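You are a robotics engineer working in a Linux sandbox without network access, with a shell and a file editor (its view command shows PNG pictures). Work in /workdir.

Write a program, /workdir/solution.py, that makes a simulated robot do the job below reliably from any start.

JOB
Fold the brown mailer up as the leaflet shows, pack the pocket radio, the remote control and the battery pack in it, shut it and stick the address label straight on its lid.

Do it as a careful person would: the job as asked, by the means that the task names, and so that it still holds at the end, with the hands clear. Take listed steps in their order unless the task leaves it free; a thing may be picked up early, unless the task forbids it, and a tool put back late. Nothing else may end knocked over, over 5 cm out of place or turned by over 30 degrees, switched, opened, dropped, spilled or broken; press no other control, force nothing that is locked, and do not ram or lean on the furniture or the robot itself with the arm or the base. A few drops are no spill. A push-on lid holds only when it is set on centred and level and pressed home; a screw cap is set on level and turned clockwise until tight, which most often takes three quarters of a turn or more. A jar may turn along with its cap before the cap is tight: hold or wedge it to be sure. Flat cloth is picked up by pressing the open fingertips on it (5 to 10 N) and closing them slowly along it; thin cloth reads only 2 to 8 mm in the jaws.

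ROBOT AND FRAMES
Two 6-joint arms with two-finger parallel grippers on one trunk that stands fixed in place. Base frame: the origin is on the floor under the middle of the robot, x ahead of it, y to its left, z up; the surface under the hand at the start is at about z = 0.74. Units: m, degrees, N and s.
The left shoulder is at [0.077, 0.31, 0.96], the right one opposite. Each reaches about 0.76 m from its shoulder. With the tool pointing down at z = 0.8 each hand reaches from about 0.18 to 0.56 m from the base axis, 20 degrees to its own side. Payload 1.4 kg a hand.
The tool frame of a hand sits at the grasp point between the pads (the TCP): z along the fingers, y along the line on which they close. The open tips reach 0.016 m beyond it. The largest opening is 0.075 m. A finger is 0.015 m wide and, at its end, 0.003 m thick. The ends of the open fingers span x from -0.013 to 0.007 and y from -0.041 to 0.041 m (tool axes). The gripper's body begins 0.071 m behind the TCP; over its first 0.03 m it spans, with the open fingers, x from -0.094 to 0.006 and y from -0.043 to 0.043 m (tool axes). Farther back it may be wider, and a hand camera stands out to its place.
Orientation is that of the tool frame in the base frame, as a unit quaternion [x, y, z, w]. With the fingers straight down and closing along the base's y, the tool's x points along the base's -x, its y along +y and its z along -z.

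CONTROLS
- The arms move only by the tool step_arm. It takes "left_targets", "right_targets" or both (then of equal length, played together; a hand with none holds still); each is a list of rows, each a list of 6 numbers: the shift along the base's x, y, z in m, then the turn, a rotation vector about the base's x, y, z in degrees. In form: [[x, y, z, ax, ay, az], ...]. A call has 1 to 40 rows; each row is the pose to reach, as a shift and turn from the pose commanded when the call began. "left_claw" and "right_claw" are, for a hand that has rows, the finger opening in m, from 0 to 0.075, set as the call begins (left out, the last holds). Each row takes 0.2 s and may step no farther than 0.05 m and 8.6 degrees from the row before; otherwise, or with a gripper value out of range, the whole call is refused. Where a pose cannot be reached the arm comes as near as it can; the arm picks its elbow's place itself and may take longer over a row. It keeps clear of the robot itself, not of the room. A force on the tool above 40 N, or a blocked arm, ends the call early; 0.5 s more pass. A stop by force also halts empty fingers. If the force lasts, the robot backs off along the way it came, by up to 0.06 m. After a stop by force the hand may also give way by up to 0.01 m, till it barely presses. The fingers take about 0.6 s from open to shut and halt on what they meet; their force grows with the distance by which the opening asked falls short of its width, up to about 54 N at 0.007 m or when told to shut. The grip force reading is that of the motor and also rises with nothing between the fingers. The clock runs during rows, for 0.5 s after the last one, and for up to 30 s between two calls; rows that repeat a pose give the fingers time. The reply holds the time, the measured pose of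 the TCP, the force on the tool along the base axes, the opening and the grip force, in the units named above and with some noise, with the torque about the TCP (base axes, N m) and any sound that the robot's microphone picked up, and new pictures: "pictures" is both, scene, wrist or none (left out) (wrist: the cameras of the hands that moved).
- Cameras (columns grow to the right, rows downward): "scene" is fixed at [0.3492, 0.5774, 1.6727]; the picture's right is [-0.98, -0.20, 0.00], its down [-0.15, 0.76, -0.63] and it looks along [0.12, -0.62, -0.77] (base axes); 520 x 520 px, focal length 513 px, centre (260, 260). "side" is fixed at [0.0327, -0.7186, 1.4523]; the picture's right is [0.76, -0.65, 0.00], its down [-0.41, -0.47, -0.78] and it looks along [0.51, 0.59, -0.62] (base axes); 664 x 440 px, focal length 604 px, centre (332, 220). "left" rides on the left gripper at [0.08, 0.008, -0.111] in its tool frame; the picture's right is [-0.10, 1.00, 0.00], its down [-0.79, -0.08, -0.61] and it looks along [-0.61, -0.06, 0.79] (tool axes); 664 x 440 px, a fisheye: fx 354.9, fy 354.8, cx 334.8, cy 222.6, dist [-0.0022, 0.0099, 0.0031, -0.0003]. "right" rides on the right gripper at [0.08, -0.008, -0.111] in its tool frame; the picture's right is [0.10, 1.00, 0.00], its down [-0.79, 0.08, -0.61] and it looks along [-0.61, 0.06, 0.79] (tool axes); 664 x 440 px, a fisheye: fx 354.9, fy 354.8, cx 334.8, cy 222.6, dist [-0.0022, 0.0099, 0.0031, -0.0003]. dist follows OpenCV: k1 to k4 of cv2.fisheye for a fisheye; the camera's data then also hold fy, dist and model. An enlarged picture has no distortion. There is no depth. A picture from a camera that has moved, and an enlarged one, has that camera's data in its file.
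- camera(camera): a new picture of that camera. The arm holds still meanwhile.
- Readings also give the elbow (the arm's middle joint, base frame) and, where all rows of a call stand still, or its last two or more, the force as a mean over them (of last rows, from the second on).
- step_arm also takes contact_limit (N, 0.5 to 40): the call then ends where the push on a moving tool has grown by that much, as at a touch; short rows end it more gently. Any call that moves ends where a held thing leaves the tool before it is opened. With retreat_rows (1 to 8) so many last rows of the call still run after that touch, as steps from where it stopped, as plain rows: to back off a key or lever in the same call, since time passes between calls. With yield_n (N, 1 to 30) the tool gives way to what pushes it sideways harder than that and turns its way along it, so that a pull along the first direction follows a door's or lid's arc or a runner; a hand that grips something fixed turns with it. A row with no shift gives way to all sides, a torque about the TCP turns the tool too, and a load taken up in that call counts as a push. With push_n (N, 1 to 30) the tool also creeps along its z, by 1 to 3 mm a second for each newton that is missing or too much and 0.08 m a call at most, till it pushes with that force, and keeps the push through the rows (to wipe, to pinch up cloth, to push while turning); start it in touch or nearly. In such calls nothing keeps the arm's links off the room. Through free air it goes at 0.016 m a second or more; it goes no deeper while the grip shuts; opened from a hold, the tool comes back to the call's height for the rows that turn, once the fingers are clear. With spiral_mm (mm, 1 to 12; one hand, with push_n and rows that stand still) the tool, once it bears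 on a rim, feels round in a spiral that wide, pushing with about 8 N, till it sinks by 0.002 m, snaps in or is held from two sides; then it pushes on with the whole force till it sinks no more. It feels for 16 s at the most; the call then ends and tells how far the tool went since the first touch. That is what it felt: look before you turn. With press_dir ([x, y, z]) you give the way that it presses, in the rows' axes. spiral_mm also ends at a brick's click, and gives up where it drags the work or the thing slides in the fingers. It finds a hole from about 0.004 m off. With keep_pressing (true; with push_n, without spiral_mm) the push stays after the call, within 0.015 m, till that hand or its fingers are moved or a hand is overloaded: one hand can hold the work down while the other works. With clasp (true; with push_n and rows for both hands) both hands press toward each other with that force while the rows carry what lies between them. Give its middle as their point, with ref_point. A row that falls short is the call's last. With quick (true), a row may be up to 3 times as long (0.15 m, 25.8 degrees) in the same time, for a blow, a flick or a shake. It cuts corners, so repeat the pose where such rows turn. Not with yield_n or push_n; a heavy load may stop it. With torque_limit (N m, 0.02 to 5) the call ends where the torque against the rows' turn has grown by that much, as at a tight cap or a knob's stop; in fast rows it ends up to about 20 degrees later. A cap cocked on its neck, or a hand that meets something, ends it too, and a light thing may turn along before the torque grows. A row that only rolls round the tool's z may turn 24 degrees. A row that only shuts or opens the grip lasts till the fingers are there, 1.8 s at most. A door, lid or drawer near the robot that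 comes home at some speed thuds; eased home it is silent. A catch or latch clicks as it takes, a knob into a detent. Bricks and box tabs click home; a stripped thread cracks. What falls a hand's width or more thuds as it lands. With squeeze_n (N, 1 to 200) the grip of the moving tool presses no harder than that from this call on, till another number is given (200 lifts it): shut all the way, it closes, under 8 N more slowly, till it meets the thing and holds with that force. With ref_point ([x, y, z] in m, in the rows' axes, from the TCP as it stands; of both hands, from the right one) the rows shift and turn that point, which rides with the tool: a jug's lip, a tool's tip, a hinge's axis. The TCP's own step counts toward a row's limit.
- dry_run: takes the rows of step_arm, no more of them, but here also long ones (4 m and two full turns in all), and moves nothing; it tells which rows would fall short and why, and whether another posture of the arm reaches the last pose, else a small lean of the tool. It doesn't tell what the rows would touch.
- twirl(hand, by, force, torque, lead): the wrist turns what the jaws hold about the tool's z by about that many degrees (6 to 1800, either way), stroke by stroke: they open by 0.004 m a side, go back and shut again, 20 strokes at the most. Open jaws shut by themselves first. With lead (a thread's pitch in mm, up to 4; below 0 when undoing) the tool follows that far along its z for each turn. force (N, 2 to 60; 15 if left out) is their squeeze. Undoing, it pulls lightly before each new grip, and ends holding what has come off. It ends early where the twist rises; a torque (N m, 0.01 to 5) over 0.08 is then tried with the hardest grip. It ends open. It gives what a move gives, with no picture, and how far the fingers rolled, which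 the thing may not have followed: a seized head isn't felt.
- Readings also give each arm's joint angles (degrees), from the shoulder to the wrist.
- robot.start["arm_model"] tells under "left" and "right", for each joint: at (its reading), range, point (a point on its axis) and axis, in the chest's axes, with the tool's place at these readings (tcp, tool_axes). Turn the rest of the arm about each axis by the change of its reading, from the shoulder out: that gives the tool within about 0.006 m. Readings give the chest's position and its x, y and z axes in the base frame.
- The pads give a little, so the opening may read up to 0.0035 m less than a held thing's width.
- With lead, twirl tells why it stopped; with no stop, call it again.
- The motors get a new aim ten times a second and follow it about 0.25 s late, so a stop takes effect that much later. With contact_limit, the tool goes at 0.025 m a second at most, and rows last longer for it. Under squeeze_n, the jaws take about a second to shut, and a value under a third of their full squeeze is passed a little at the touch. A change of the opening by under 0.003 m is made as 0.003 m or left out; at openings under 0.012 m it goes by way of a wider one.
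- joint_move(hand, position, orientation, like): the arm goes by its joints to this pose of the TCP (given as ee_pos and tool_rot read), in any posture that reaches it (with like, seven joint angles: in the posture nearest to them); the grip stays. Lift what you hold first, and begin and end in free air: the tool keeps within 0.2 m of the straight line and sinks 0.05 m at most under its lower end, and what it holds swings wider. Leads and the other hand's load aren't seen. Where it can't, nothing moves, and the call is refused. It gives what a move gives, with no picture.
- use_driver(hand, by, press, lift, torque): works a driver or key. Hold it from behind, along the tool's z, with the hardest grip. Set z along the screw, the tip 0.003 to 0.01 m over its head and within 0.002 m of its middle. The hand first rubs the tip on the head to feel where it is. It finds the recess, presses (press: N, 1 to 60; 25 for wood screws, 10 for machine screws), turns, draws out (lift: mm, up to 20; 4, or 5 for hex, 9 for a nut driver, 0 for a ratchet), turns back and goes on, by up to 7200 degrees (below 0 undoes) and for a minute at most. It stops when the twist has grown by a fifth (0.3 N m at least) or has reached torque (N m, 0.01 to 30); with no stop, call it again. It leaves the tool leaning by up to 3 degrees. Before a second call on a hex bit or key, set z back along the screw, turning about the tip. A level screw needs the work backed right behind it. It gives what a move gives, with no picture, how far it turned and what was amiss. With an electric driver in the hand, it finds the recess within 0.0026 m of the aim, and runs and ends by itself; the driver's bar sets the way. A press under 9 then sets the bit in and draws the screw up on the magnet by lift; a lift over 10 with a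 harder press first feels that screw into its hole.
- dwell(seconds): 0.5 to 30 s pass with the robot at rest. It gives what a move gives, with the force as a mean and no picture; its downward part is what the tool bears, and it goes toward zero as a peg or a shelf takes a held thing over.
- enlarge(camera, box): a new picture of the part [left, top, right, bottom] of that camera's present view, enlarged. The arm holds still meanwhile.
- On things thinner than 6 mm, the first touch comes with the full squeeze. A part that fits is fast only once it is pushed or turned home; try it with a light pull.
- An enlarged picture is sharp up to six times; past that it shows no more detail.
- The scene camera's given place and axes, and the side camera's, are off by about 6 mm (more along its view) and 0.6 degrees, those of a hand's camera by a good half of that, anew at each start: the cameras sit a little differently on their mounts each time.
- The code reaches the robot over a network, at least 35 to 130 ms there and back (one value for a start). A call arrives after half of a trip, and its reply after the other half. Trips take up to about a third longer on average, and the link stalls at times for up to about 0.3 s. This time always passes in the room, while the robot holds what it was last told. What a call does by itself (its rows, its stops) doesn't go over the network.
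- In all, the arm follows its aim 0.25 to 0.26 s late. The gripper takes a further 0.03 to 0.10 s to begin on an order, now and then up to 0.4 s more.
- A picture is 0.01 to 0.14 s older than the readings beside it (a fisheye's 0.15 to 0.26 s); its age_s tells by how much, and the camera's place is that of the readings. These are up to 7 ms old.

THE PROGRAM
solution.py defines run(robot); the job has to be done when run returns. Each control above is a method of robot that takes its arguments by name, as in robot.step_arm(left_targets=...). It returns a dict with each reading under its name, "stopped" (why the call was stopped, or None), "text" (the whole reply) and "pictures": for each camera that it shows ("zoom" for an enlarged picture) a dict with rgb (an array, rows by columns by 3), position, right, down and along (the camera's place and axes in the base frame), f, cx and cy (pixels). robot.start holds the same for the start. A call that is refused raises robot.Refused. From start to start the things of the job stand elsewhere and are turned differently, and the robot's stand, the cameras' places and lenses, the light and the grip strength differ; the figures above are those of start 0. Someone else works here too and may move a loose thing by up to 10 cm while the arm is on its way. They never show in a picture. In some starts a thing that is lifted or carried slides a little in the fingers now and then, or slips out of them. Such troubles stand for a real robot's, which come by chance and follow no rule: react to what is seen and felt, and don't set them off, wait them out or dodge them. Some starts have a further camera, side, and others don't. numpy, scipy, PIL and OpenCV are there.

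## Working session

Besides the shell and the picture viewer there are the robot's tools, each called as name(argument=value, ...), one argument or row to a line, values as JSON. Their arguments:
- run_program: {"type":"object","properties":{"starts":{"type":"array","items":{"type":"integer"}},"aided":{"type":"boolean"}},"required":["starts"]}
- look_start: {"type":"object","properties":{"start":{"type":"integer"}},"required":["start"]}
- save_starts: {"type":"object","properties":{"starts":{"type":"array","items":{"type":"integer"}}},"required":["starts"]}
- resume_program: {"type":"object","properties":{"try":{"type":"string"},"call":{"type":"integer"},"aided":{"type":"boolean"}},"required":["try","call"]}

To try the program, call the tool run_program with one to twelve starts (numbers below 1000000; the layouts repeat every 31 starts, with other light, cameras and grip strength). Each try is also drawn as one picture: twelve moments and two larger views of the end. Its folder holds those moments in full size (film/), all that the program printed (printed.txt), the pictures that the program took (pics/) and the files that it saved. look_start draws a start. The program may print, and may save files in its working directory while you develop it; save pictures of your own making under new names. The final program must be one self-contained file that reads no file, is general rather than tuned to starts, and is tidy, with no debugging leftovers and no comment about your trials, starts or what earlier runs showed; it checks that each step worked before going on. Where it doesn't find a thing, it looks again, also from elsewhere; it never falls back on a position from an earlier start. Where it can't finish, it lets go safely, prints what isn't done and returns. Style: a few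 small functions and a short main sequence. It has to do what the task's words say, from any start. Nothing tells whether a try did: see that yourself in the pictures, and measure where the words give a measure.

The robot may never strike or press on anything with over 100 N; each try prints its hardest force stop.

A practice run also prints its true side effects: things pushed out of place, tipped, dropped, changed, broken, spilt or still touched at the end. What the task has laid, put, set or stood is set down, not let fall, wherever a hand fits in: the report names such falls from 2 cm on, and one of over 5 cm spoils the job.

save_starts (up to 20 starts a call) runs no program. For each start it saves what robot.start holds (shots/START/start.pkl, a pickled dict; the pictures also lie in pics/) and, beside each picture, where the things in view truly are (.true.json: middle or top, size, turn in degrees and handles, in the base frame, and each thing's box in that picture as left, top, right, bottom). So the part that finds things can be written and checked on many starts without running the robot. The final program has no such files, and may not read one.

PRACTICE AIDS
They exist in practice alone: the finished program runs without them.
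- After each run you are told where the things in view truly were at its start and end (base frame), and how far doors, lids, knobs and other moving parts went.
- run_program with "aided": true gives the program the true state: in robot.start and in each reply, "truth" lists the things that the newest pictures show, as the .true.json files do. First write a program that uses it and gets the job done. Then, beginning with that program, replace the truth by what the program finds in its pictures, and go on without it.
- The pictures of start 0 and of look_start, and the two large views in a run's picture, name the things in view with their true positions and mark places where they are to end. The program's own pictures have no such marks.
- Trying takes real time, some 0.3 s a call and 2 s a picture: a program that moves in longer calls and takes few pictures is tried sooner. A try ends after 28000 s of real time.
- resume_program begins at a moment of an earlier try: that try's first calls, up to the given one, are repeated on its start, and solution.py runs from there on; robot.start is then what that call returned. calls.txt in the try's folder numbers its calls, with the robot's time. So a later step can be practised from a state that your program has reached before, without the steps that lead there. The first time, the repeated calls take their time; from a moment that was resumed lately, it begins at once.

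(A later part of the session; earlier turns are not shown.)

View /workdir/v/a.png

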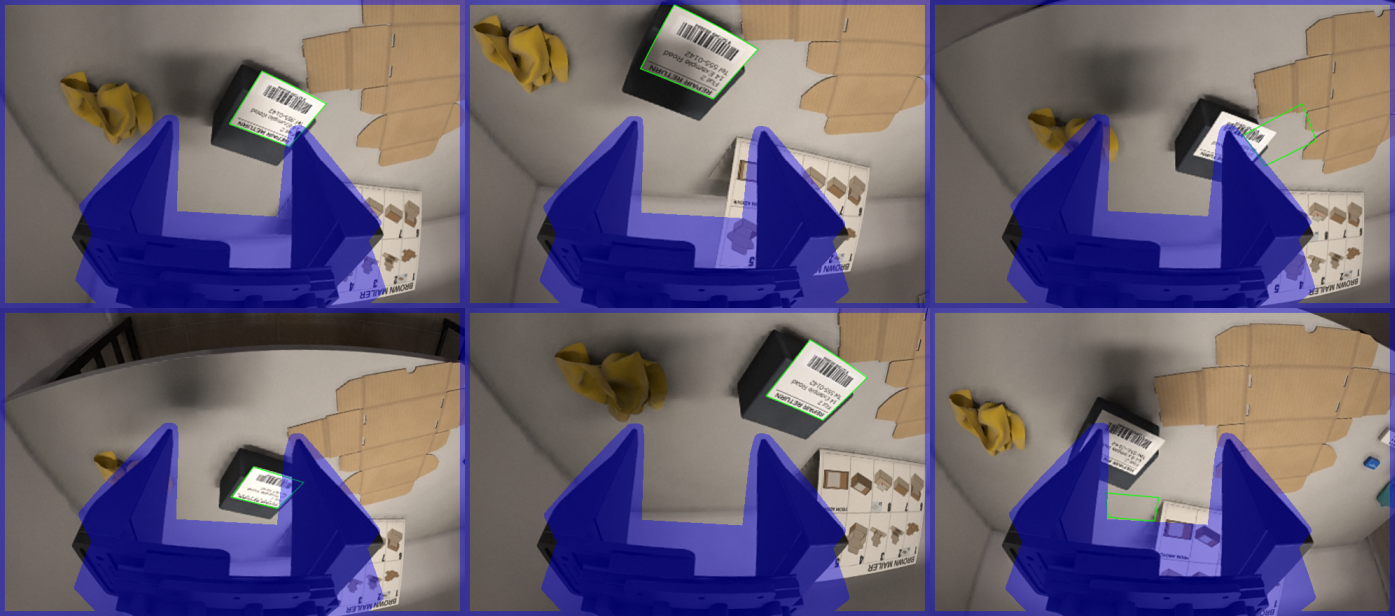

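```bash
cd /workdir; for d in runs/127_start[23] runs/131_start[14678] runs/11[3-7]_start*; do echo "$d $(grep -E 'sweep' $d/log.txt | head -2 | sed 's/.* R\[[^]]*\]>//; s/ o[0-9.]* / /g; s/L\[[^]]*\]>/L/; s/  */ /g' | tr '\n' '|') $(grep -E 'LOOK.*overbend' $d/log.txt | head -1 | sed 's/  */ /g' | sed -E 's/.*s (\[[^]]*\] > \[[^]]*\]).*(fr=[^ ]*).*/\1 \2/')"; done | cut -c1-260; grep -h "not slide" -B14 runs/131_start4/log.txt | grep -E "LOOK" | sed 's/  */ /g'| cut -c1-140; grep -h -E "LOOK.*lay_out" runs/127_start3/log.txt runs/131_start[14]/log.txt | sed 's/  */ /g'| cut -c1-140
```

```text
runs/127_start2 [ 69 -33 57] f[-2 4 -1] s4 L[-57 27 2] f[ -3 -5 -15] s17 |[65 21 29] f[ -6 8 -25] s22 L[-56 29 2] f[ -4 -3 -15] s18 | [ 385. -134.5 -92.2] > [ 394.8 -140.4 -85.5] fr=87>88(87)~1
runs/127_start3 [ 70 -36 52] f[-2 3 2] s5 L[-55 23 4] f[ -2 -4 -16] s18 |[65 18 29] f[ -7 7 -25] s24 L[-54 25 4] f[ -2 -2 -16] s17 | [386. -68.6 -92.2] > [395.3 -75.7 -85.9] fr=87>89(?)~1
runs/131_start1 [ 70 -34 51] f[-1 3 3] s4 L[-57 25 4] f[ -1 -5 -16] s17 |[64 22 29] f[ -7 6 -24] s23 L[-57 28 4] f[ -2 -3 -16] s18 | [385.7 -10.7 -92.5] > [396.3 -16.5 -85.8] fr=87>88(?)~1
runs/131_start4 [ 71 -35 55] f[-1 3 1] s5 L[-53 23 3] f[ -4 -5 -15] s17 |[66 22 31] f[ -6 7 -26] s22 L[-54 25 3] f[ -4 -3 -15] s17 | [ 386.5 -143.2 -92.3] > [ 394.9 -149.5 -85.7] fr=87>88(87)~1
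runs/131_start6 [ 67 -33 54] f[-1 3 2] s3 L[-56 27 1] f[ -3 -5 -15] s18 |[67 -1 19] f[ -5 8 -24] s19 L[-55 30 1] f[ -3 -3 -15] s18 | [ 383.2 -160.4 -92.2] > [ 395.4 -167.3 -82.8] fr=87>140(76)~0
runs/131_start7 [ 70 -38 52] f[-1 4 2] s3 L[-55 24 1] f[ -3 -5 -15] s16 |[65 22 31] f[ -6 7 -25] s22 L[-55 27 1] f[ -4 -3 -15] s17 | [383. -93.6 -92. ] > [ 390. -100.7 -85.8] fr=87>88(?)~1
runs/131_start8 [ 74 -36 48] f[-1 3 4] s4 L[-55 23 2] f[ -2 -5 -15] s18 |[70 17 29] f[ -8 8 -26] s24 L[-55 26 2] f[ -3 -3 -15] s17 | [386.2 -2.9 -92.7] > [396.4 -8.3 -86.6] fr=87>89(?)~1
runs/113_start0  
runs/113_start14 [ 69 -37 55] f[-2 3 1] s4 L[-56 29 5] f[ -3 -5 -15] s14 |[63 22 32] f[ -6 7 -25] s24 L[-55 31 4] f[ -4 -4 -14] s14 | [381.4 -99.9 -92.3] > [ 390.3 -108. -84.5] fr=87>87(?)~1
runs/114_start0 [ 70 -36 53] f[-2 3 2] s4 L[-57 26 3] f[ -2 -5 -16] s19 |[66 17 27] f[ -8 9 -25] s24 L[-56 28 4] f[ -3 -3 -16] s18 | [ 387.2 -103.2 -92.2] > [ 395.3 -109.4 -86.6] fr=87>90(?)~1
runs/114_start14 [ 70 -36 55] f[-2 3 1] s5 L[-56 26 3] f[ -2 -5 -15] s17 |[65 19 30] f[ -7 8 -26] s22 L[-55 29 4] f[ -3 -3 -15] s17 | [ 386.7 -103.2 -91.8] > [ 395.3 -109.5 -85.8] fr=87>90(?)~1
runs/115_start14  
runs/116_start14  
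runs/117_start14  
LOOK 5 #72 lay_out:940 m0.96 0.4s [ 383. -147.6 -90. ] > [ 360.9 -141.9 -89.2] err [-0.1 1.1 0.8] 
LOOK 6 #81 lay_out:940 m0.96 0.4s [ 383. -141.9 -90. ] > [ 361.9 -135.5 -88.3] err [-0.1 1.5 0.7] 
LOOK 2 #33 lay_out:922 m0.98 0.2s [389.5 -16. -63. ] > [391.2 -15.6 -62.9] err [ 2.2 -1.6 0.1] 
LOOK 3 #42 lay_out:929 m0.97 0.5s [392.5 -75.6 -90. ] > [412.1 -18.9 -72.8] err [ 2.1 -1.9 0.2] 
LOOK 4 #51 lay_out:929 m0.93 0.5s [392.5 -68.9 -90. ] > [418.9 -17.1 -76.4] err [ 2.9 -2.1 -0.4] 
LOOK 5 #60 lay_out:929 m0.93 0.6s [392.5 -77.1 -90. ] > [413.2 -17.6 -76.1] err [ 3.2 -1.6 -0.1] 
LOOK 6 #69 lay_out:929 m0.93 0.5s [392.5 -77.6 -90. ] > [407.2 -20.1 -74.9] err [ 2.2 -1.1 0.1] 
LOOK 8 #75 lay_out:922 m0.92 0.2s [407.6 -20.2 -75. ] > [407.6 -20.4 -75. ] err [ 2.6 -1.4 0. ] 
LOOK 9 #84 lay_out:929 m0.95 0.3s [403. 9.6 -90. ] > [404.8 8.5 -82.9] err [ 2.8 -0.5 0.1] 
LOOK 2 #39 lay_out:933 m0.97 0.2s [330.4 22.5 -87.5] > [331.5 22.2 -87.6] err [4.5 0.2 0.4] 
LOOK 3 #48 lay_out:940 m0.96 0.4s [383. -7.8 -90. ] > [357.3 4.5 -89.5] err [6.3 0.5 0.5] 
LOOK 4 #57 lay_out:940 m0.96 0.4s [383. -15.5 -90. ] > [369.6 -7.9 -92.3] err [ 5.6 0.1 -0.3] 
LOOK 5 #66 lay_out:940 m0.95 0.4s [383. -7.9 -90. ] > [373.4 -6. -92.2] err [ 5.4 1. -0.2] 
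LOOK 2 #45 lay_out:933 m0.96 0.2s [ 306.6 -175.2 -98.8] > [ 306.8 -175.7 -98.7] err [-1.2 1.3 0.3] 
LOOK 3 #54 lay_out:940 m0.95 0.4s [ 383. -145.7 -90. ] > [ 349.7 -153.3 -89.9] err [0.7 1.7 1.1] 
LOOK 4 #63 lay_out:940 m0.96 0.4s [ 383. -143.3 -90. ] > [ 358.3 -147.6 -88.4] err [-0.7 1.4 0.6] 
LOOK 5 #72 lay_out:940 m0.96 0.4s [ 383. -147.6 -90. ] > [ 360.9 -141.9 -89.2] err [-0.1 1.1 0.8] 
LOOK 6 #81 lay_out:940 m0.96 0.4s [ 383. -141.9 -90. ] > [ 361.9 -135.5 -88.3] err [-0.1 1.5 0.7] 
LOOK 8 #87 lay_out:933 m0.95 0.2s [ 360.8 -135.1 -88.3] > [ 360.5 -135. -88.3] err [-1.5 2. 0.7] 
LOOK 9 #96 lay_out:940 m0.95 0.4s [ 383. -145. -90.] > [ 363.5 -133. -89.2] err [-0.5 1. 0.8] 
LOOK 10 #105 lay_out:940 m0.96 0.4s [ 383. -143. -90.] > [ 366.4 -128.8 -88.1] err [-0.6 0.2 0.9] 
LOOK 11 #114 lay_out:940 m0.96 0.4s [ 383. -148.8 -90. ] > [ 376.7 -136.8 -86.3] err [-1.3 1.2 0.7] 
```

```bash
cd /workdir && wc -l src/*.py && cat src/p1_arms.py
```

```text
  321 src/p1_arms.py
  294 src/p2_eyes.py
   94 src/p3_survey.py
  186 src/p4_job.py
  243 src/p5_walls.py
  258 src/p6_sides.py
  143 src/p7_pack.py
  269 src/p8_lid.py
   41 src/p9_main.py
 1849 total
"""Fold a mailer, pack three things in it, shut it and stick the label on.

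Lengths are in mm, angles in degrees, forces in N. The mailer's own frame has
X to the robot's right, Y toward the lid and its origin under the middle of the base.
"""
import re
from collections import namedtuple
from contextlib import suppress
from copy import deepcopy
from functools import partial
from itertools import accumulate, product

import cv2
import numpy as np
from scipy.spatial import ConvexHull
from scipy.spatial.transform import Rotation

TABLE = 740.0
X, Y, Z = np.eye(3)


class Trouble(Exception):
    """A move or a step did not go as planned."""


# ---------------------------------------------------------------- geometry

def sin(a):
    return np.sin(np.radians(a))


def cos(a):
    return np.cos(np.radians(a))


def vec(*v):
    return np.array(v, float)


def rot(v):
    return Rotation.from_rotvec(v, degrees=True).as_matrix()


def turn_of(R):
    return Rotation.from_matrix(R).as_rotvec(degrees=True)


def spin(axis, a):
    """Rotation by a about the coordinate axis 0, 1 or 2."""
    R, i, j = np.eye(3), (axis + 1) % 3, (axis + 2) % 3
    R[i, i] = R[j, j] = cos(a)
    R[j, i], R[i, j] = sin(a), -sin(a)
    return R


def axes(z, y):
    """Tool axes with the fingers along z, closing as nearly along y as they can."""
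    z = z / np.linalg.norm(z)
    x = np.cross(y, z)
    x /= np.linalg.norm(x)
    return np.c_[x, np.cross(z, x), z]


def closing_x(side, lean=0, pitch=0):
    """Fingers close along X, camera toward the robot; the hand leans out to its side."""
    return spin(1, side * lean) @ axes(-Z, -X) @ spin(1, pitch)


def closing_y(side, roll=0, pitch=0):
    """Fingers close along Y, camera toward the side; the hand rolls back to the robot."""
    return spin(0, roll) @ axes(-Z, -side * Y) @ spin(1, pitch)


def pointing(side, slant, bearing, y):
    """Fingers slanting toward a bearing: 0 is inward from that side, 90 is along Y."""
    return axes(vec(-side * sin(slant) * cos(bearing), sin(slant) * sin(bearing), -cos(slant)), y)


class Aim(namedtuple("Aim", "tip axes load")):
    """Place of the fingertips' middle, the tool's axes, and the force and torque to exert."""

    def slack(self):
        return self._replace(load=np.zeros(6))

    def shifted(self, by):
        return Aim(self.tip + by, self.axes, np.zeros(6))


class Place:
    """A frame that lies level, at a point of the base frame."""

    def __init__(self, x, y, yaw, z=TABLE):
        self.pose, self.origin, self.axes = vec(x, y, yaw), vec(x, y, z), spin(2, yaw)

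    def base(self, points):
        return np.asarray(points) @ self.axes.T + self.origin

    def local(self, points):
        return (np.asarray(points) - self.origin) @ self.axes

    def aim(self, point, tool, force=(0, 0, 0), torque=(0, 0, 0), at=(0, 0, 0)):
        """Aim that puts the tool's point `at` on `point` and exerts the load there."""
        R, force = self.axes @ tool, self.axes @ force
        lever = R @ at
        torque = self.axes @ torque + np.cross(lever, force) / 1e3
        return Aim(self.base(point) - lever, R, np.r_[force, torque])


# ---------------------------------------------------------------- arms

JOINT_RANGE = np.array([[-148, 173], [-88, 118], [2, 175], [-88, 88], [2, 178], [-118, 118]])
STIFFNESS = vec(80, 80, 80, 20, 12, 10)           # N m / rad
FRICTION = vec(.41, .6, .48, .35, .4, .3)         # how far a link trails its command
PLAY = vec(.19, 0, 0, 0, 0, 0)                    # the part of that which the readings miss
SAG = vec(0, .2, .15, 2.85, 0, 0)                 # unread bending under the arm's weight
UPPER, FORE, WRIST, CRANK = 264.0, 252.2, 73.9, 13.76
HAND = vec(44.4, 0, 182.2)                        # from the wrist to the fingertips
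TIP = vec(0, 0, 16)                               # from the TCP to the fingertips


def weight(q):
    """Relative load of gravity on each joint."""
    wrist = sin(q[1] + q[2] + q[3]) * (.07 + .1 * sin(q[4]))
    elbow = wrist + .45 * sin(q[1] + q[2] - CRANK)
    return vec(0, elbow + .75 * sin(q[1]), elbow, wrist, 0, 0)


class Arm:
    """One arm: its kinematics, its calibration and what it was last told."""

    def __init__(self, name, start):
        self.name, self.side = name, 1 if name == "right" else -1
        self.shoulder = vec(60, -300 * self.side, 960)
        self.offset, self.shift, self.sag = np.zeros(6), np.zeros(3), SAG
        self.mounting, self.lead = np.zeros(6), np.zeros(6)
        self.take(start)
        self.forget()

    def take(self, reply):
        R = Rotation.from_quat(reply[self.name + "_tool_rot"]).as_matrix()
        self.read = np.array(reply[self.name + "_ee_pos"]) * 1e3 + R @ TIP, R
        self.q = self.inverse(*self.read) - PLAY * self.lead / FRICTION
        self.opening = reply[self.name + "_opening"] * 1e3
        self.strain = np.linalg.norm(reply[self.name + "_ft_force"])

    def forget(self):
        """Start afresh from the pose that is read."""
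        self.told, self.lead = self.read, np.zeros(6)
        self.aim = Aim(*self.pose(), np.zeros(6))

    def links(self, q):
        """Origins and axes of the shoulder, elbow, forearm's end, wrist and fingertips."""
        R = spin(2, self.side * q[0])
        chain = [(self.shoulder + 20 * R[:, 0], R)]
        for angle, length in ((q[1], UPPER), (q[2] - CRANK, FORE), (q[3] + CRANK, WRIST)):
            R = R @ spin(1, angle)
            chain.append((chain[-1][0] + length * R[:, 2], R))
        R = R @ spin(0, self.side * (q[4] - 90)) @ spin(2, self.side * q[5])
        return chain + [(chain[-1][0] + R @ HAND, R)]

    def inverse(self, tip, R):
        """Joint angles for a pose; not numbers where the arm is too short."""
        w, z = tip - R @ HAND - self.shoulder, R[:, 2]
        azimuth = np.degrees(np.arctan2(w[1], w[0]))
        out, across = spin(2, azimuth).T[:2]
        pitch = np.degrees(np.arctan2(z @ out, z[2])) % 360
        a, c = w @ out - 20 - WRIST * sin(pitch), w[2] - WRIST * cos(pitch)
        k = (a * a + c * c - UPPER ** 2 - FORE ** 2) / (2 * UPPER * FORE)
        if abs(k) > 1:
            return np.full(6, np.nan)
        bend = np.degrees(np.arccos(k))
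        lift = np.degrees(np.arctan2(a, c) - np.arctan2(FORE * sin(bend), UPPER + FORE * k))
        y = np.cross(sin(pitch) * Z - cos(pitch) * out, z)
        roll = np.degrees(np.arctan2(R[:, 1] @ np.cross(z, y), R[:, 1] @ y))
        swing = 90 - self.side * np.degrees(np.arcsin(z @ across))
        return vec(self.side * azimuth, lift, bend + CRANK, pitch - lift - bend - CRANK, swing, self.side * roll)

    def bent(self, q):
        return q + self.offset + self.sag * weight(q)

    def pose(self, q=None):
        """True pose of the fingertips at these readings."""
        tip, R = self.links(self.bent(self.q if q is None else q))[-1]
        return tip + self.shift, R

    def point(self, at=(0, 0, 0)):
        tip, R = self.pose()
        return tip + R @ at

    def joints(self, aim):
        """Readings at which the fingertips are truly at the aim."""
        q = self.inverse(aim.tip - self.shift, aim.axes) - self.offset
        return q - self.sag * weight(q)

    def margin(self, *aims):
        """How far the joints stay from their limits, and the elbow from straight."""
        q = np.array([self.joints(aim) for aim in aims])
        room = np.min([q - JOINT_RANGE[:, 0], JOINT_RANGE[:, 1] - q, np.tile(q[:, 2:3] - 20, 6)])
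        return -99 if np.isnan(room) else room

    def swing(self, goal, count):
        """Aims on the way to a goal, with all joints turning evenly."""
        between = np.linspace(self.joints(self.aim), self.joints(goal), count + 1)[1:-1]
        return [Aim(*self.pose(q), np.zeros(6)) for q in between] + [goal]

    def jacobian(self, q):
        """Motion of the fingertips (m, rad) per radian of each joint."""
        shoulder, elbow, forearm, wrist, (tip, R) = self.links(q)
        hinge = shoulder[1][:, 1]
        lines = ((self.shoulder, self.side * Z), (shoulder[0], hinge), (elbow[0], hinge), (forearm[0], hinge),
                 (wrist[0], self.side * wrist[1][:, 0]), (wrist[0], self.side * R[:, 2]))
        return np.array([np.r_[np.cross(axis, tip - point) / 1e3, axis] for point, axis in lines]).T

    def force(self):
        """Force that the fingertips exert, from how far the soft joints give."""
        give = np.radians(self.inverse(*self.told) - self.q - .7 * self.lead)
        scale = 1 / (FRICTION * STIFFNESS)
        return np.linalg.lstsq(self.jacobian(self.q)[:3].T * scale[:, None], STIFFNESS * give * scale, rcond=None)[0]

    def command(self, aim):
        """Pose to tell the arm so that, for all its friction and give, it meets the aim."""
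        if self.margin(aim) < .5:
            raise Trouble(f"the {self.name} arm can't reach {aim.tip.round()}")
        q = self.joints(aim)
        self.lead = np.clip(self.lead + 3 * (q - self.joints(self.aim)), -FRICTION, FRICTION)
        self.aim = aim
        return self.links(q + self.lead + np.degrees(self.jacobian(q).T @ aim.load / STIFFNESS))[-1]


def row_count(a, b, step, turn):
    sizes = (np.linalg.norm(b.tip - a.tip) / step, np.linalg.norm(turn_of(b.axes @ a.axes.T)) / turn,
             np.linalg.norm(b.load - a.load) / 5, 1)
    return int(np.ceil(max(sizes) - 1e-6))


def blend(a, b, t):
    return Aim(a.tip + t * (b.tip - a.tip), rot(t * turn_of(b.axes @ a.axes.T)) @ a.axes,
               a.load + t * (b.load - a.load))


def row(start, pose):
    """A row of step_arm: the TCP's shift and turn from one pose of the fingertips to another."""
    shift = pose[0] - pose[1] @ TIP - start[0] + start[1] @ TIP
    return [*map(float, shift / 1e3), *map(float, turn_of(pose[1] @ start[1].T))]


def within_row(last, pose):
    """The pose, or as much of the way to it as one row may go."""
    shift, turn = np.split(vec(*row(last, pose)), 2)
    share = 1 / max(1, np.linalg.norm(shift) / .048, np.linalg.norm(turn) / 8.4)
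    return last[0] + share * (pose[0] - last[0]), rot(share * turn) @ last[1]


class Robot:
    """Both arms, moved together along lists of aims."""

    def __init__(self, link):
        self.link, self.clicks = link, 0
        self.left, self.right = self.arms = Arm("left", link.start), Arm("right", link.start)

    def other(self, arm):
        return self.left if arm is self.right else self.right

    def move(self, paths, claw=None, squeeze=None, step=36, turn=7, rest=0):
        """Run each arm through its aims, in step; claw is an opening, or one for each arm."""
        rows = {arm: [] for arm in paths}
        for i in range(max(map(len, paths.values()))):
            legs = {arm: (rows[arm][-1] if rows[arm] else arm.aim, path[min(i, len(path) - 1)])
                    for arm, path in paths.items()}
            n = max(row_count(*leg, step, turn) for leg in legs.values())
            for arm, leg in legs.items():
                rows[arm] += [blend(*leg, k / n) for k in range(1, n + 1)]
        claws = claw if isinstance(claw, dict) else {} if claw is None else dict.fromkeys(paths, claw)
        options = {arm.name + "_claw": float(np.clip(width, 0, 75)) / 1e3 for arm, width in claws.items()}
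        if squeeze:
            options["squeeze_n"] = squeeze
        rows = {arm: path + path[-1:] * rest for arm, path in rows.items()}
        for first in range(0, max(map(len, rows.values())), 40):
            self.play({arm: path[first:first + 40] for arm, path in rows.items()}, options)

    def play(self, rows, options):
        before = {arm: (arm.aim, arm.lead) for arm in rows}
        try:
            poses = {arm: [*accumulate(map(arm.command, path), within_row, initial=arm.told)][1:] for arm, path in rows.items()}
            targets = {arm.name + "_targets": [row(arm.told, pose) for pose in poses[arm]] for arm in rows}
            reply = self.link.step_arm(**targets, **options)
        except (Trouble, self.link.Refused) as error:
            for arm in rows:
                arm.aim, arm.lead = before[arm]
            raise Trouble(str(error)) from None
        self.clicks += str(reply.get("heard")).count("click")
        for arm in self.arms:
            arm.take(reply)
        short = [f"{key}: {reply[key]}" for key in reply if "out of reach" in key]
        for arm in rows:
            arm.told = poses[arm][-1]
            if reply["stopped"] or short:
                arm.forget()
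        shifted = re.search(r"row (\d+).*left the tool", reply["stopped"] or "")
        if shifted:
            self.move({arm: path[int(shifted[1]) - 1:] for arm, path in rows.items()})
        elif reply["stopped"] or short:
            raise Trouble(reply["stopped"] or short[0])

    def go(self, arm, *aims, **options):
        self.move({arm: list(aims) or [arm.aim]}, **options)

    def both(self, path, **options):
        self.move({arm: path(arm) for arm in self.arms}, **options)

    def travel(self, goals, **options):
        """Swing arms through free air by their joints, which keeps every pose in reach; trim any drift."""
        for arm, goal in goals.items():
            if arm.margin(goal) < .5:
                raise Trouble(f"the {arm.name} arm can't reach {goal.tip.round()}")
        count = max(row_count(arm.aim.slack(), goal, 34, 6.5) for arm, goal in goals.items())
        self.move({arm: arm.swing(goal, count) for arm, goal in goals.items()}, **{"step": 40, "turn": 7.5, **options})
        for arm, goal in goals.items():
            error = arm.point() - goal.tip
            if np.linalg.norm(error) > 3.5:
                arm.told = arm.told[0] + error / 2, arm.told[1]
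```

```bash
cd /workdir && cat src/p4_job.py src/p9_main.py
```

```text
# ---------------------------------------------------------------- the job's state

SIZES = {"pocket radio": (90, 54, 16), "remote control": (124, 38, 16), "battery pack": (52, 30, 16)}


class Job(Robot):
    """The robot with what it knows of the mailer and the other things."""

    def __init__(self, link):
        super().__init__(link)
        self.mailer = Sheet("brown", mailer_panels(), 1.35, 2.7)
        self.fold, self.loose = self.mailer.state, {}
        keys = {place: (None, (0, 0), (1, 0), np.add(rectangle(6, 6), place))
                for place in product(np.linspace(-52.2, 22.2, 7), (-10.4, 0, 10.4))}
        self.items = {"pocket radio": Sheet.plain("red", 90, 54, 8, 16), "remote control": Sheet("keys", keys, 16),
                      "battery pack": Sheet.plain("blue", 52, 30, 8, 12)}
        self.label = Sheet.plain("white", 100, 91, 75)
        self.label.yaws, self.label.least_match = (-135, -44), .75
        self.edge, self.views, self.last_taken = None, [], None

    @property
    def box(self):
        return self.mailer.place

    def tip(self, arm, at=(0, 0, 0)):
        """Where a point of a tool is in the mailer's frame."""
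        return self.box.local(arm.point(at))

    def expect(self, name, angle, doubt=12):
        """Note what a fold should be by now; one with no doubt is fixed from here on."""
        self.fold[name] = angle
        self.loose = {key: value for key, value in (self.loose | {name: doubt}).items() if value}

    def look(self, *arms, or_else=()):
        """Correct the mailer's place and folds by what these hands' cameras show.

        or_else lists other states, as they would be had the last move failed.
        """
        self.views = [View(self, arm) for arm in arms or self.arms]
        before, cover, results = dict(self.fold), coverage(self.mailer, self.views), []
        for guess in {}, *or_else:
            for shift, more, turn in (5, 1, 0), (20, 1.5, 0), (50, 1.5, 0), (50, 1.5, 25), (50, 1.5, -25):
                self.fold.update(before | guess)
                self.fold["yaw"] += turn
                folds = {name: more * doubt for name, doubt in (self.loose | dict.fromkeys(guess, 15)).items()}
                match = fit(self.mailer, self.views, folds | {"x": shift, "y": shift, "yaw": 1 + shift / 4})
                results.append((cover(self.fold) - 30 * bool(guess), match, dict(self.fold), dict(self.mailer.doubt)))
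                if match > .85 - shift / 400:
                    break
        _, self.match, state, doubts = max(results, key=lambda result: result[0])
        self.fold.update(state if self.match > .6 else before)
        if self.match <= .6:
            raise Trouble("the mailer does not look as it should")
        self.loose = {name: max(4, doubts[name]) for name in self.loose}

    def ear_angle(self, name):
        """The fold of an ear, by its border against the card behind it; None if it isn't turned in."""
        angles = np.arange(36, 109, 3)
        scores = np.array([self.views[0].contrast(self.mailer, self.fold | {name: angle}, name) for angle in angles])
        return angles[scores.argmax()] if scores.max() > np.median(scores) + .035 else None

    def review(self, *or_else):
        """Take both hands off to the sides and look."""
        self.step_back(*self.arms, claw=75)
        self.look(or_else=or_else)

    def lookout(self, arm):
        """A place beside and above the mailer from which a hand sees it."""
        place = Place(*np.clip(self.box.pose, (385, -100, -95), (450, 60, -85)))
        return place.aim((arm.side * 190, -35, 150), pointing(arm.side, 35, 12, -X))

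    def step_back(self, *arms, claw=None):
        self.travel({arm: self.lookout(arm) for arm in arms}, claw=claw, rest=1)

    def let_go(self, arm, opening, up=80):
        self.go(arm, arm.aim.slack(), claw=opening, rest=2)
        self.go(arm, arm.aim.shifted(up * Z))

    def press(self, goals, force):
        """Come down slowly with shut fingers, each on its aim, and bear on what they meet."""
        self.move({arm: [aim.shifted(15 * Z)] for arm, aim in goals.items()}, claw=0)
        self.move({arm: [aim.shifted(-2 * Z)] for arm, aim in goals.items()}, step=5)
        self.move({arm: [Aim(vec(*aim.tip[:2], arm.point()[2]), aim.axes, vec(0, 0, -force, 0, 0, 0))]
                   for arm, aim in goals.items()})


def viewpoint(job, arm, spot, height):
    """An aim with a clear way to it, from which a hand sees a thing at a spot above its fingers; or None."""
    outward, card = np.degrees(np.arctan2(*(spot - arm.shoulder[:2])[::-1])) / 2 - 90, job.mailer.posed(job.fold)[0]
    for turn, pitch in product((0, 45, 90), (0, -10, -20, -30)):
        tool = spin(2, outward + arm.side * turn) @ closing_x(1, 0, pitch)
        aim = Aim(vec(*spot, TABLE + height + 25) - tool @ (-42, 0, 138), tool, np.zeros(6))
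        if headroom(job, arm, [aim], 75) > 24 and min(clearance(arm, at, 75, card) for at in arm.swing(aim, 6)) > 12:
            return aim
    return None


def settle(view, thing):
    """Correct a thing's place by a few millimetres."""
    thing.match = fit(thing, [view], {"x": 3, "y": 3, "yaw": 4}, (.5, .1), (5, 4, 3))


def seen_near(view, thing, spot, yaws, reach=130):
    """Whether a view shows a thing near a spot; if so, its place is set."""
    if search(thing, view, spot - reach, spot + reach, yaws, 2, .12) < .5:
        return False
    settle(view, thing)
    return True


def lies_at(view, thing, pose, tolerance):
    """Whether a view shows such a thing at that pose, within so many mm and degrees."""
    thing = deepcopy(thing)
    return seen_near(view, thing, pose[:2], pose[2] + np.arange(-12, 13, 4)) and np.abs(thing.place.pose - pose).max() < tolerance


def spot_in(view, thing, spot):
    """Whether a view shows all of a thing clearly; the remote's keys fit both ways round, so its body decides."""
    if not seen_near(view, thing, spot, range(*thing.yaws, 4), 250):
        return False
    if thing.tint == "keys":
        body, (x, y, yaw) = Sheet.plain(None, 122, 36, 15), thing.place.pose
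        flipped = dict(x=x - 30 * cos(yaw), y=y - 30 * sin(yaw), yaw=yaw + 180)
        if view.contrast(body, thing.state | flipped | {"face": 0}, "face") > view.contrast(body, thing.state | {"face": 0}, "face") + .02:
            thing.put(**flipped)
    return thing.match > thing.least_match and sample(view.clear, view.project(thing.posed(thing.state)[0])).mean() > .93


def find(job, arm, things, around):
    """Look from one spot after another, round a point, until each of the things is seen."""
    for step in (0, 0), (80, -60), (-70, 40), (-160, -10), (50, 90), (-50, -110), (-90, 130), (130, 20), (-210, -70), (0, 170):
        spot = np.clip(around + vec(1, -arm.side) * step, (230, -600), (620, 600))
        if aim := viewpoint(job, arm, spot, max(thing.height for thing in things.values())):
            job.travel({arm: aim}, claw=75, rest=1)
            view = View(job, arm)
            things = {name: thing for name, thing in things.items() if not spot_in(view, thing, spot)}
        if not things:
            return
    raise Trouble("not found: " + ", ".join(things))


def survey(job):
    """Look at the flat mailer from many poses to learn where the hands truly are; find all things."""
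    views = []
    for aims in zip(survey_poses(-1), survey_poses(1)):
        job.travel(dict(zip(job.arms, aims)), claw=75, rest=1)
        views += [View(job, arm) for arm in job.arms]
    calibrate(job, job.mailer, views)
    job.edge = table_edge(views)
    find(job, job.left, job.items, vec(470, 290))
    find(job, job.right, {"address label": job.label}, vec(480, -410))


def rim(thing, length, width, height, shift=0):
    """Points round the top of a thing."""
    top = Sheet.plain(None, length, width, height)
    top.put(*thing.place.base(shift * Y)[:2], thing.state["yaw"])
    return top.posed(top.state)[0]


def neighbours(job, but=None):
    """Points round the label feeder and the things that still lie on the table."""
    rims = {name: rim(thing, *SIZES[name]) for name, thing in job.items.items()} | {"feeder": rim(job.label, 124, 146, 75, 27)}
    return np.concatenate([np.zeros((1, 3))] + [points for name, points in rims.items() if name != but])


def headroom(job, arm, aims, opening=0, but=None):
    """How far an arm at these aims stays from the other things, the trunk and its joints' limits."""
    trunk = list(product((115, 140, 163), range(-400, 401, 20), (815, 845, 868)))
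    shoulder = [arm.shoulder + (125 * cos(a), 125 * sin(a), z) for a in range(-90, 91, 10) for z in (-90, -50, -15)]
    points = np.r_[neighbours(job, but), trunk, shoulder]
    return min(2 * arm.margin(*aims), *[clearance(arm, aim, opening, points) for aim in aims])


def roomy_y(job, x, yaw, wish):
    """The y nearest the wish at which the mailer lies well clear of its neighbours."""
    others = neighbours(job)[:, :2]

    def merit(y):
        points = job.mailer.posed(job.fold | {"x": x, "y": y, "yaw": yaw})[0]
        points = points[points[:, 2] < TABLE + 25, :2]
        return min(25, np.linalg.norm(points[:, None] - others, axis=2).min()) - abs(y - wish) / 10

    return max(job.fold["y"] + np.arange(-60, 61, 10), key=merit)


# ---------------------------------------------------------------- the main sequence

def withdraw(job):
    """Open both hands a little and draw them back and up, clear of the mailer."""
    for arm in job.arms:
        for back, up in (0, 0), (25, 10), (20, 0), (0, 45), (0, 45), (0, 45):
            with suppress(Trouble):
                if arm.aim.tip[2] < TABLE + 145:
                    job.go(arm, arm.aim.shifted(up * Z - back * arm.aim.axes[:, 2]),
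                           claw=None if back or up else arm.opening + 20, step=15, rest=1)


def attempt(job, step):
    """Do a step; after trouble let go, look afresh and go on with what is left of it."""
    for tries_left in range(4, -1, -1):
        try:
            if tries_left < 4 and job.edge:
                job.loose = {name: 25 for name in job.loose}
                job.review()
            return step(job)
        except Trouble as trouble:
            print(f"{step.__name__}: {trouble}")
            withdraw(job)
            if not tries_left:
                raise


STEPS = [survey, raise_walls, fold_left, fold_right, lock_left, lock_right, pack, shut, lay_label, press_label]


def run(robot):
    job = Job(robot)
    for done, step in enumerate(STEPS):
        try:
            attempt(job, step)
        except Trouble:
            print("not done:", ", ".join(step.__name__ for step in STEPS[done:]))
            return
    print("the mailer is folded, packed, shut and labelled")
```

```bash
cd /workdir && cat src/p5_walls.py
```

```text
# ---------------------------------------------------------------- front and back wall

WALL = 67.5
FRONT, BACK = vec(0, -54, 1.3), vec(0, 54, 1.3)


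def ray(angle):
    """Direction from the front hinge along a wall that is folded up by that angle."""
    return vec(0, -cos(angle), sin(angle))


def slide_flat(job, goal):
    """Clamp the flat mailer lightly by two of its ears, with fingertips on the table, and slide it."""
    way = [Place(*pose) for pose in np.linspace(job.box.pose, goal, 7)]

    def aim(arm, hold, place, gap=0, z=2, force=(0, 0, 0)):
        return place.aim((arm.side * (149 + gap), hold[0], z), closing_x(arm.side, *hold[1:]), force)

    def merit(arm, hold):
        aims = [aim(arm, hold, place, 12, z) for place in (way[0], way[-1]) for z in (2, 90)]
        return min(headroom(job, arm, aims), aims[0].tip[0] - job.edge - 10, 20) - (hold[1] + abs(hold[2])) / 20

    holds = {arm: max(product((-79, 79), (4, 20), (20, 0, -20, -40)), key=partial(merit, arm)) for arm in job.arms}
    job.travel({arm: aim(arm, holds[arm], way[0], 12, 90) for arm in job.arms}, claw=0)
    job.press({arm: aim(arm, holds[arm], way[0], 12, 0) for arm in job.arms}, 3)
    level = {arm: job.tip(arm)[2] for arm in job.arms}
    job.both(lambda arm: [aim(arm, holds[arm], place, 0, level[arm], (-4 * arm.side, 0, -3)) for place in way], step=10, turn=3)
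    job.both(lambda arm: [aim(arm, holds[arm], way[-1], gap, z) for gap, z in ((0, level[arm]), (4, 15), (12, 90))], step=20)
    job.mailer.put(*goal)


def lay_out(job):
    """Bring the flat mailer square before the robot, with its front wall on the table."""
    turn = np.interp(job.edge, (260, 350), (0, 14))
    x = max(job.edge + 135 + turn / 2, np.clip(job.fold["x"], 380, 400))
    job.review()
    for _ in range(4):
        before = {key: job.fold[key] for key in ("x", "y", "yaw")}
        goal = vec(x, roomy_y(job, x, -90 - turn, -75), -90 - turn)
        if (abs(goal - job.box.pose) < (10, 25, 8 - turn / 4)).all():
            return
        slide_flat(job, goal + (3, 0, 0))
        job.review(before)
    raise Trouble("the mailer would not slide into place")


def pry_front(job, along, pitch):
    """Grip the flat front wall between its hinge and its edge, and roll it up a little."""
    arm, box, inner = job.right, job.box, vec(0, -37.5, 0)

    def aim(point, tilt, at, push=0, torque=0):
        return box.aim(point, closing_y(1, -tilt, pitch), (0, 0, -push), (torque, 0, 0), at)

    foot = vec(along, -49.5, 0)
    job.travel({arm: aim(foot + 70 * Z, -2, inner)}, claw=75)
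    job.go(arm, aim(foot + 16 * Z, -2, inner))
    job.go(arm, aim(foot + 2 * Z, -2, inner), step=5)
    foot[2] = job.tip(arm, inner)[2]
    job.go(arm, aim(foot, -2, inner, 20, .75))
    job.go(arm, aim(foot, -2, .95 * inner, 20, .75), claw=WALL - 6, squeeze=16, rest=4)
    inner = inner * arm.opening / 75
    foot = job.tip(arm, inner)
    job.go(arm, *[aim(foot, tilt, inner, 20, -.2 * (tilt > -2)) for tilt in range(-2, 39, 2)], step=4, rest=3)
    job.go(arm, aim(foot, 38, inner), claw=75, rest=2)
    job.go(arm, aim(foot + (0, -10, 25), 38, inner), aim(foot + (0, -10, 70), 12, inner))


def pinch_front(job, along, pitch):
    """Close on the edge of the slanting front wall and follow it up; returns the radius of the pinch."""
    arm, box, start, lean = job.right, job.box, job.fold["front"], 15
    depth = (WALL * sin(start) - 4.7 + 6 * sin(pitch)) / cos(lean)

    def span(angle):
        return max(3, depth * cos(angle + lean) / sin(angle + lean) + 3)

    def aim(angle, opening, gap=0):
        edge = FRONT + along * X + WALL * ray(angle)
        return box.aim(edge - depth * ray(90 - lean) + (opening / 2 - gap) * ray(180 - lean),
                       closing_y(1, lean, pitch), (0, 0, -3 * (angle > start)))

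    opening = min(75, span(start) + 18)
    ready, back = aim(start, opening, 9), box.axes @ ray(90 - lean)
    job.travel({arm: ready.shifted(25 * back + 45 * Z)}, claw=opening)
    job.go(arm, ready.shifted(15 * back))
    job.go(arm, ready, step=3)
    job.go(arm, aim(start, span(start)), claw=0, squeeze=25, rest=3)
    if start < 46:
        job.go(arm, *[aim(angle, span(angle)) for angle in np.arange(start + 4, 50, 4)], step=6)
    job.go(arm, *[aim(angle, span(angle)) for angle in np.linspace(max(49, start), 75, 8)[1:]],
           claw=0, squeeze=200, step=6, rest=2)
    return min(WALL - 8, (job.tip(arm)[2] - 1.3) / sin(75))


def raise_front(job):
    """Work the front wall up until the right hand holds it deep between its fingers."""
    arm = job.right
    for attempt in range(12):
        along, angle = (60, 45, 70)[attempt % 3], job.fold["front"]
        if angle < 11:
            pry_front(job, along, (-20, -14, -26)[attempt % 3] - max(0, job.fold["x"] - 430) / 7)
            job.expect("front", 12, 8)
        else:
            radius = pinch_front(job, 60, -20 if angle < 34 else -30)
            if arm.opening > 1 and angle >= 34:
                job.expect("front", 75, 6)
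                return
            if arm.opening > 1:
                def aim(angle, roll, *load):
                    return job.box.aim(FRONT + 60 * X + radius * ray(angle), closing_y(1, roll, -20), *load)
                job.go(arm, *[aim(t, 86 - t, (0, 0, -5), (-.25, 0, 0)) for t in (80, 85, 90)], rest=15)
                job.go(arm, *[aim(t, 15) for t in (80, 70, 60, 50)])
            job.expect("front", 44 if arm.opening > 1 else angle)
            job.let_go(arm, 50, 50)
        job.review()
    raise Trouble("the front wall would not come up")


class Pinch:
    """A hand's hold on the front wall, by which it steadies, tilts or slides the mailer."""

    def __init__(self, job, arm, pitch):
        self.job, self.arm, self.pitch = job, arm, pitch
        self.along, self.radius = job.tip(arm)[0], (job.tip(arm)[2] - 1.3) / sin(job.fold["front"])

    def aim(self, angle, push=0, rest=87):
        return self.job.box.aim(FRONT + self.along * X + self.radius * ray(angle), closing_y(self.arm.side, 90 - angle, self.pitch),
                                (0, 0, -push), (-.41 * np.radians(angle - rest), 0, 0))

    def slide(self, x, y, yaw, angle, rest=87):
        job = self.job
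        job.go(self.arm, self.aim(angle, 0, rest))
        job.mailer.put(x, y, yaw)
        job.go(self.arm, self.aim(angle, 0, rest), step=12, turn=3)
        job.expect("front", angle, 4)
        self.steady(angle, rest)

    def steady(self, angle, rest=87):
        """Bear down, and have the other hand see where the mailer has come to lie."""
        self.job.go(self.arm, self.aim(angle, 10, rest), rest=1)
        self.job.look(self.job.other(self.arm))
        self.along = self.job.tip(self.arm)[0]

    def release(self):
        """Bend the wall past upright, to make good what its crease has lost, and let it go."""
        self.job.go(self.arm, self.aim(95, 5), rest=8)
        self.job.go(self.arm, self.aim(87))
        self.job.let_go(self.arm, 30, 100)
        self.job.expect("front", 86, 5)


def hold_down(job, point):
    """Pin a flat panel to the table with the left hand, which leans out of the right one's way."""
    aim = job.box.aim((*point, 3), pointing(-1, 42, 5, Y))
    job.travel({job.left: aim.shifted(job.box.axes @ (-40, 0, 125))}, claw=0)
    job.go(job.left, aim.shifted(90 * Z))
    job.press({job.left: aim}, 18)


def raise_back(job):
    """Crease the back wall: pin the lid, and carry the base up and over by the front wall."""
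    arm, pinch = job.right, Pinch(job, job.right, -30)
    x = max(375, job.edge + 20) - 54
    pinch.slide(x, roomy_y(job, x, -95, -75), -95, 80, 50)
    hold_down(job, (-50, 155))
    box, pinned, hinge, extra = job.box, job.tip(job.left)[1], BACK + pinch.along * X, 0

    def aim(lift, effort=1):
        wall = np.interp(lift, (0, 10, 50, 90, 145), (82, 86, 102, 106, 114))
        force = effort * ((np.interp(lift, (0, 50, 90, 145), (1, 3, 5.5, 6.5)) + extra) * ray(lift + 90)
                          - np.interp(lift, (5, 20, 50), (0, 6, 9)) * ray(lift))
        lever = pinch.radius * ray(wall)
        return box.aim(hinge + 106 * ray(lift) + lever, closing_y(1, 90 - wall, -30), force, np.cross(force, lever) / 1e3)

    job.go(arm, aim(0, 0), aim(6, 0))
    for low, high in zip((6, 20, 35, 50, 65, 80, 95, 105), (20, 35, 50, 65, 80, 95, 105, 112)):
        job.go(arm, *map(aim, np.linspace(low, high, 4)[1:]))
        hinge[1] = BACK[1] + job.tip(job.left)[1] - pinned
        _, y, z = box.axes.T @ arm.pose()[1][:, 2]
        _, y, z = job.tip(arm) - pinch.radius * ray(np.degrees(np.arctan2(-z, y))) - hinge
        extra = np.clip(extra + .4 * (high - np.degrees(np.arctan2(z, -y))), -4, 8)
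        if arm.opening < 1:
            raise Trouble("the front wall slipped from the fingers")
    job.go(arm, aim(112), rest=15)
    extra = 0
    job.go(arm, *[aim(lift, max(0, lift - 50) / 70) for lift in range(105, 44, -5)])
    job.go(job.left, job.left.aim.slack(), job.left.aim.shifted(50 * Z), job.left.aim.shifted(box.axes @ (-100, -15, 107)),
           job.left.aim.shifted(box.axes @ (-170, -115, 130)))
    x = max(385, job.edge + 75)
    goal = x, roomy_y(job, x, -92, -75), -92
    box = Place(*(box.pose + goal) / 2)
    job.go(arm, *[aim(lift, 0) for lift in range(40, -1, -5)])
    job.mailer.put(*box.pose)
    job.expect("back", 49, 10)
    job.step_back(job.left)
    pinch.slide(*goal, 80, 55)
    if job.fold["back"] < 38:
        raise Trouble("the back wall did not take its crease")


def overbend_front(job):
    """Press the front wall nearly flat on the base, so that it springs back to upright."""
    arm, along, outer = job.right, job.tip(job.right)[0], vec(0, 17, 0)
    hold_down(job, (-55, 28))
    pin = job.left.aim

    def push(angle, effort=1):
        return effort * .41 * np.radians(.42 * angle + 9.3) / .052 * ray(angle + 90)

    def aim(angle, effort=1, more=0):
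        point = FRONT + along * X + 52 * ray(angle) + (1.3 + max(0, 15.5 * cos(angle))) * ray(angle - 90)
        return job.box.aim(point, closing_y(1, 0, -35), push(angle, effort) - more * Z, at=outer)

    def sweep(angles, efforts, **options):
        job.move({arm: list(map(aim, angles, efforts)),
                  job.left: [pin._replace(load=pin.load - np.r_[job.box.axes @ (push(*a) * (.6, .6, 0)), 0, 0, 0])
                             for a in zip(angles, efforts)]}, **options)

    sweep([80], [1], claw={arm: 34}, rest=1)
    sweep(np.linspace(85, 170, 15), np.ones(15), rest=1)
    for more in (5, 10, 14, 18, 22):
        if arm.strain < 32:
            job.go(arm, aim(170, 1, more), rest=3)
    job.go(arm, rest=12)
    angles = np.linspace(165, 76, 16)
    sweep(angles, np.clip((angles - 88) / 77, 0, 1))
    job.move({arm: [arm.aim.shifted(60 * Z)], job.left: [pin.slack(), pin.shifted(90 * Z), pin.shifted(job.box.axes @ (-130, -20, 130))]})
    job.expect("front", 87, 8)
    for side in job.arms:
        job.expect(side.name + " front ear", -45, 0)
    job.review()
    if job.fold["front"] < 80:
        raise Trouble("the front wall does not stay up")


def raise_walls(job):
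    if job.fold["front"] < 11:
        lay_out(job)
    raise_front(job)
    if job.fold["back"] < 38:
        raise_back(job)
    overbend_front(job)
```

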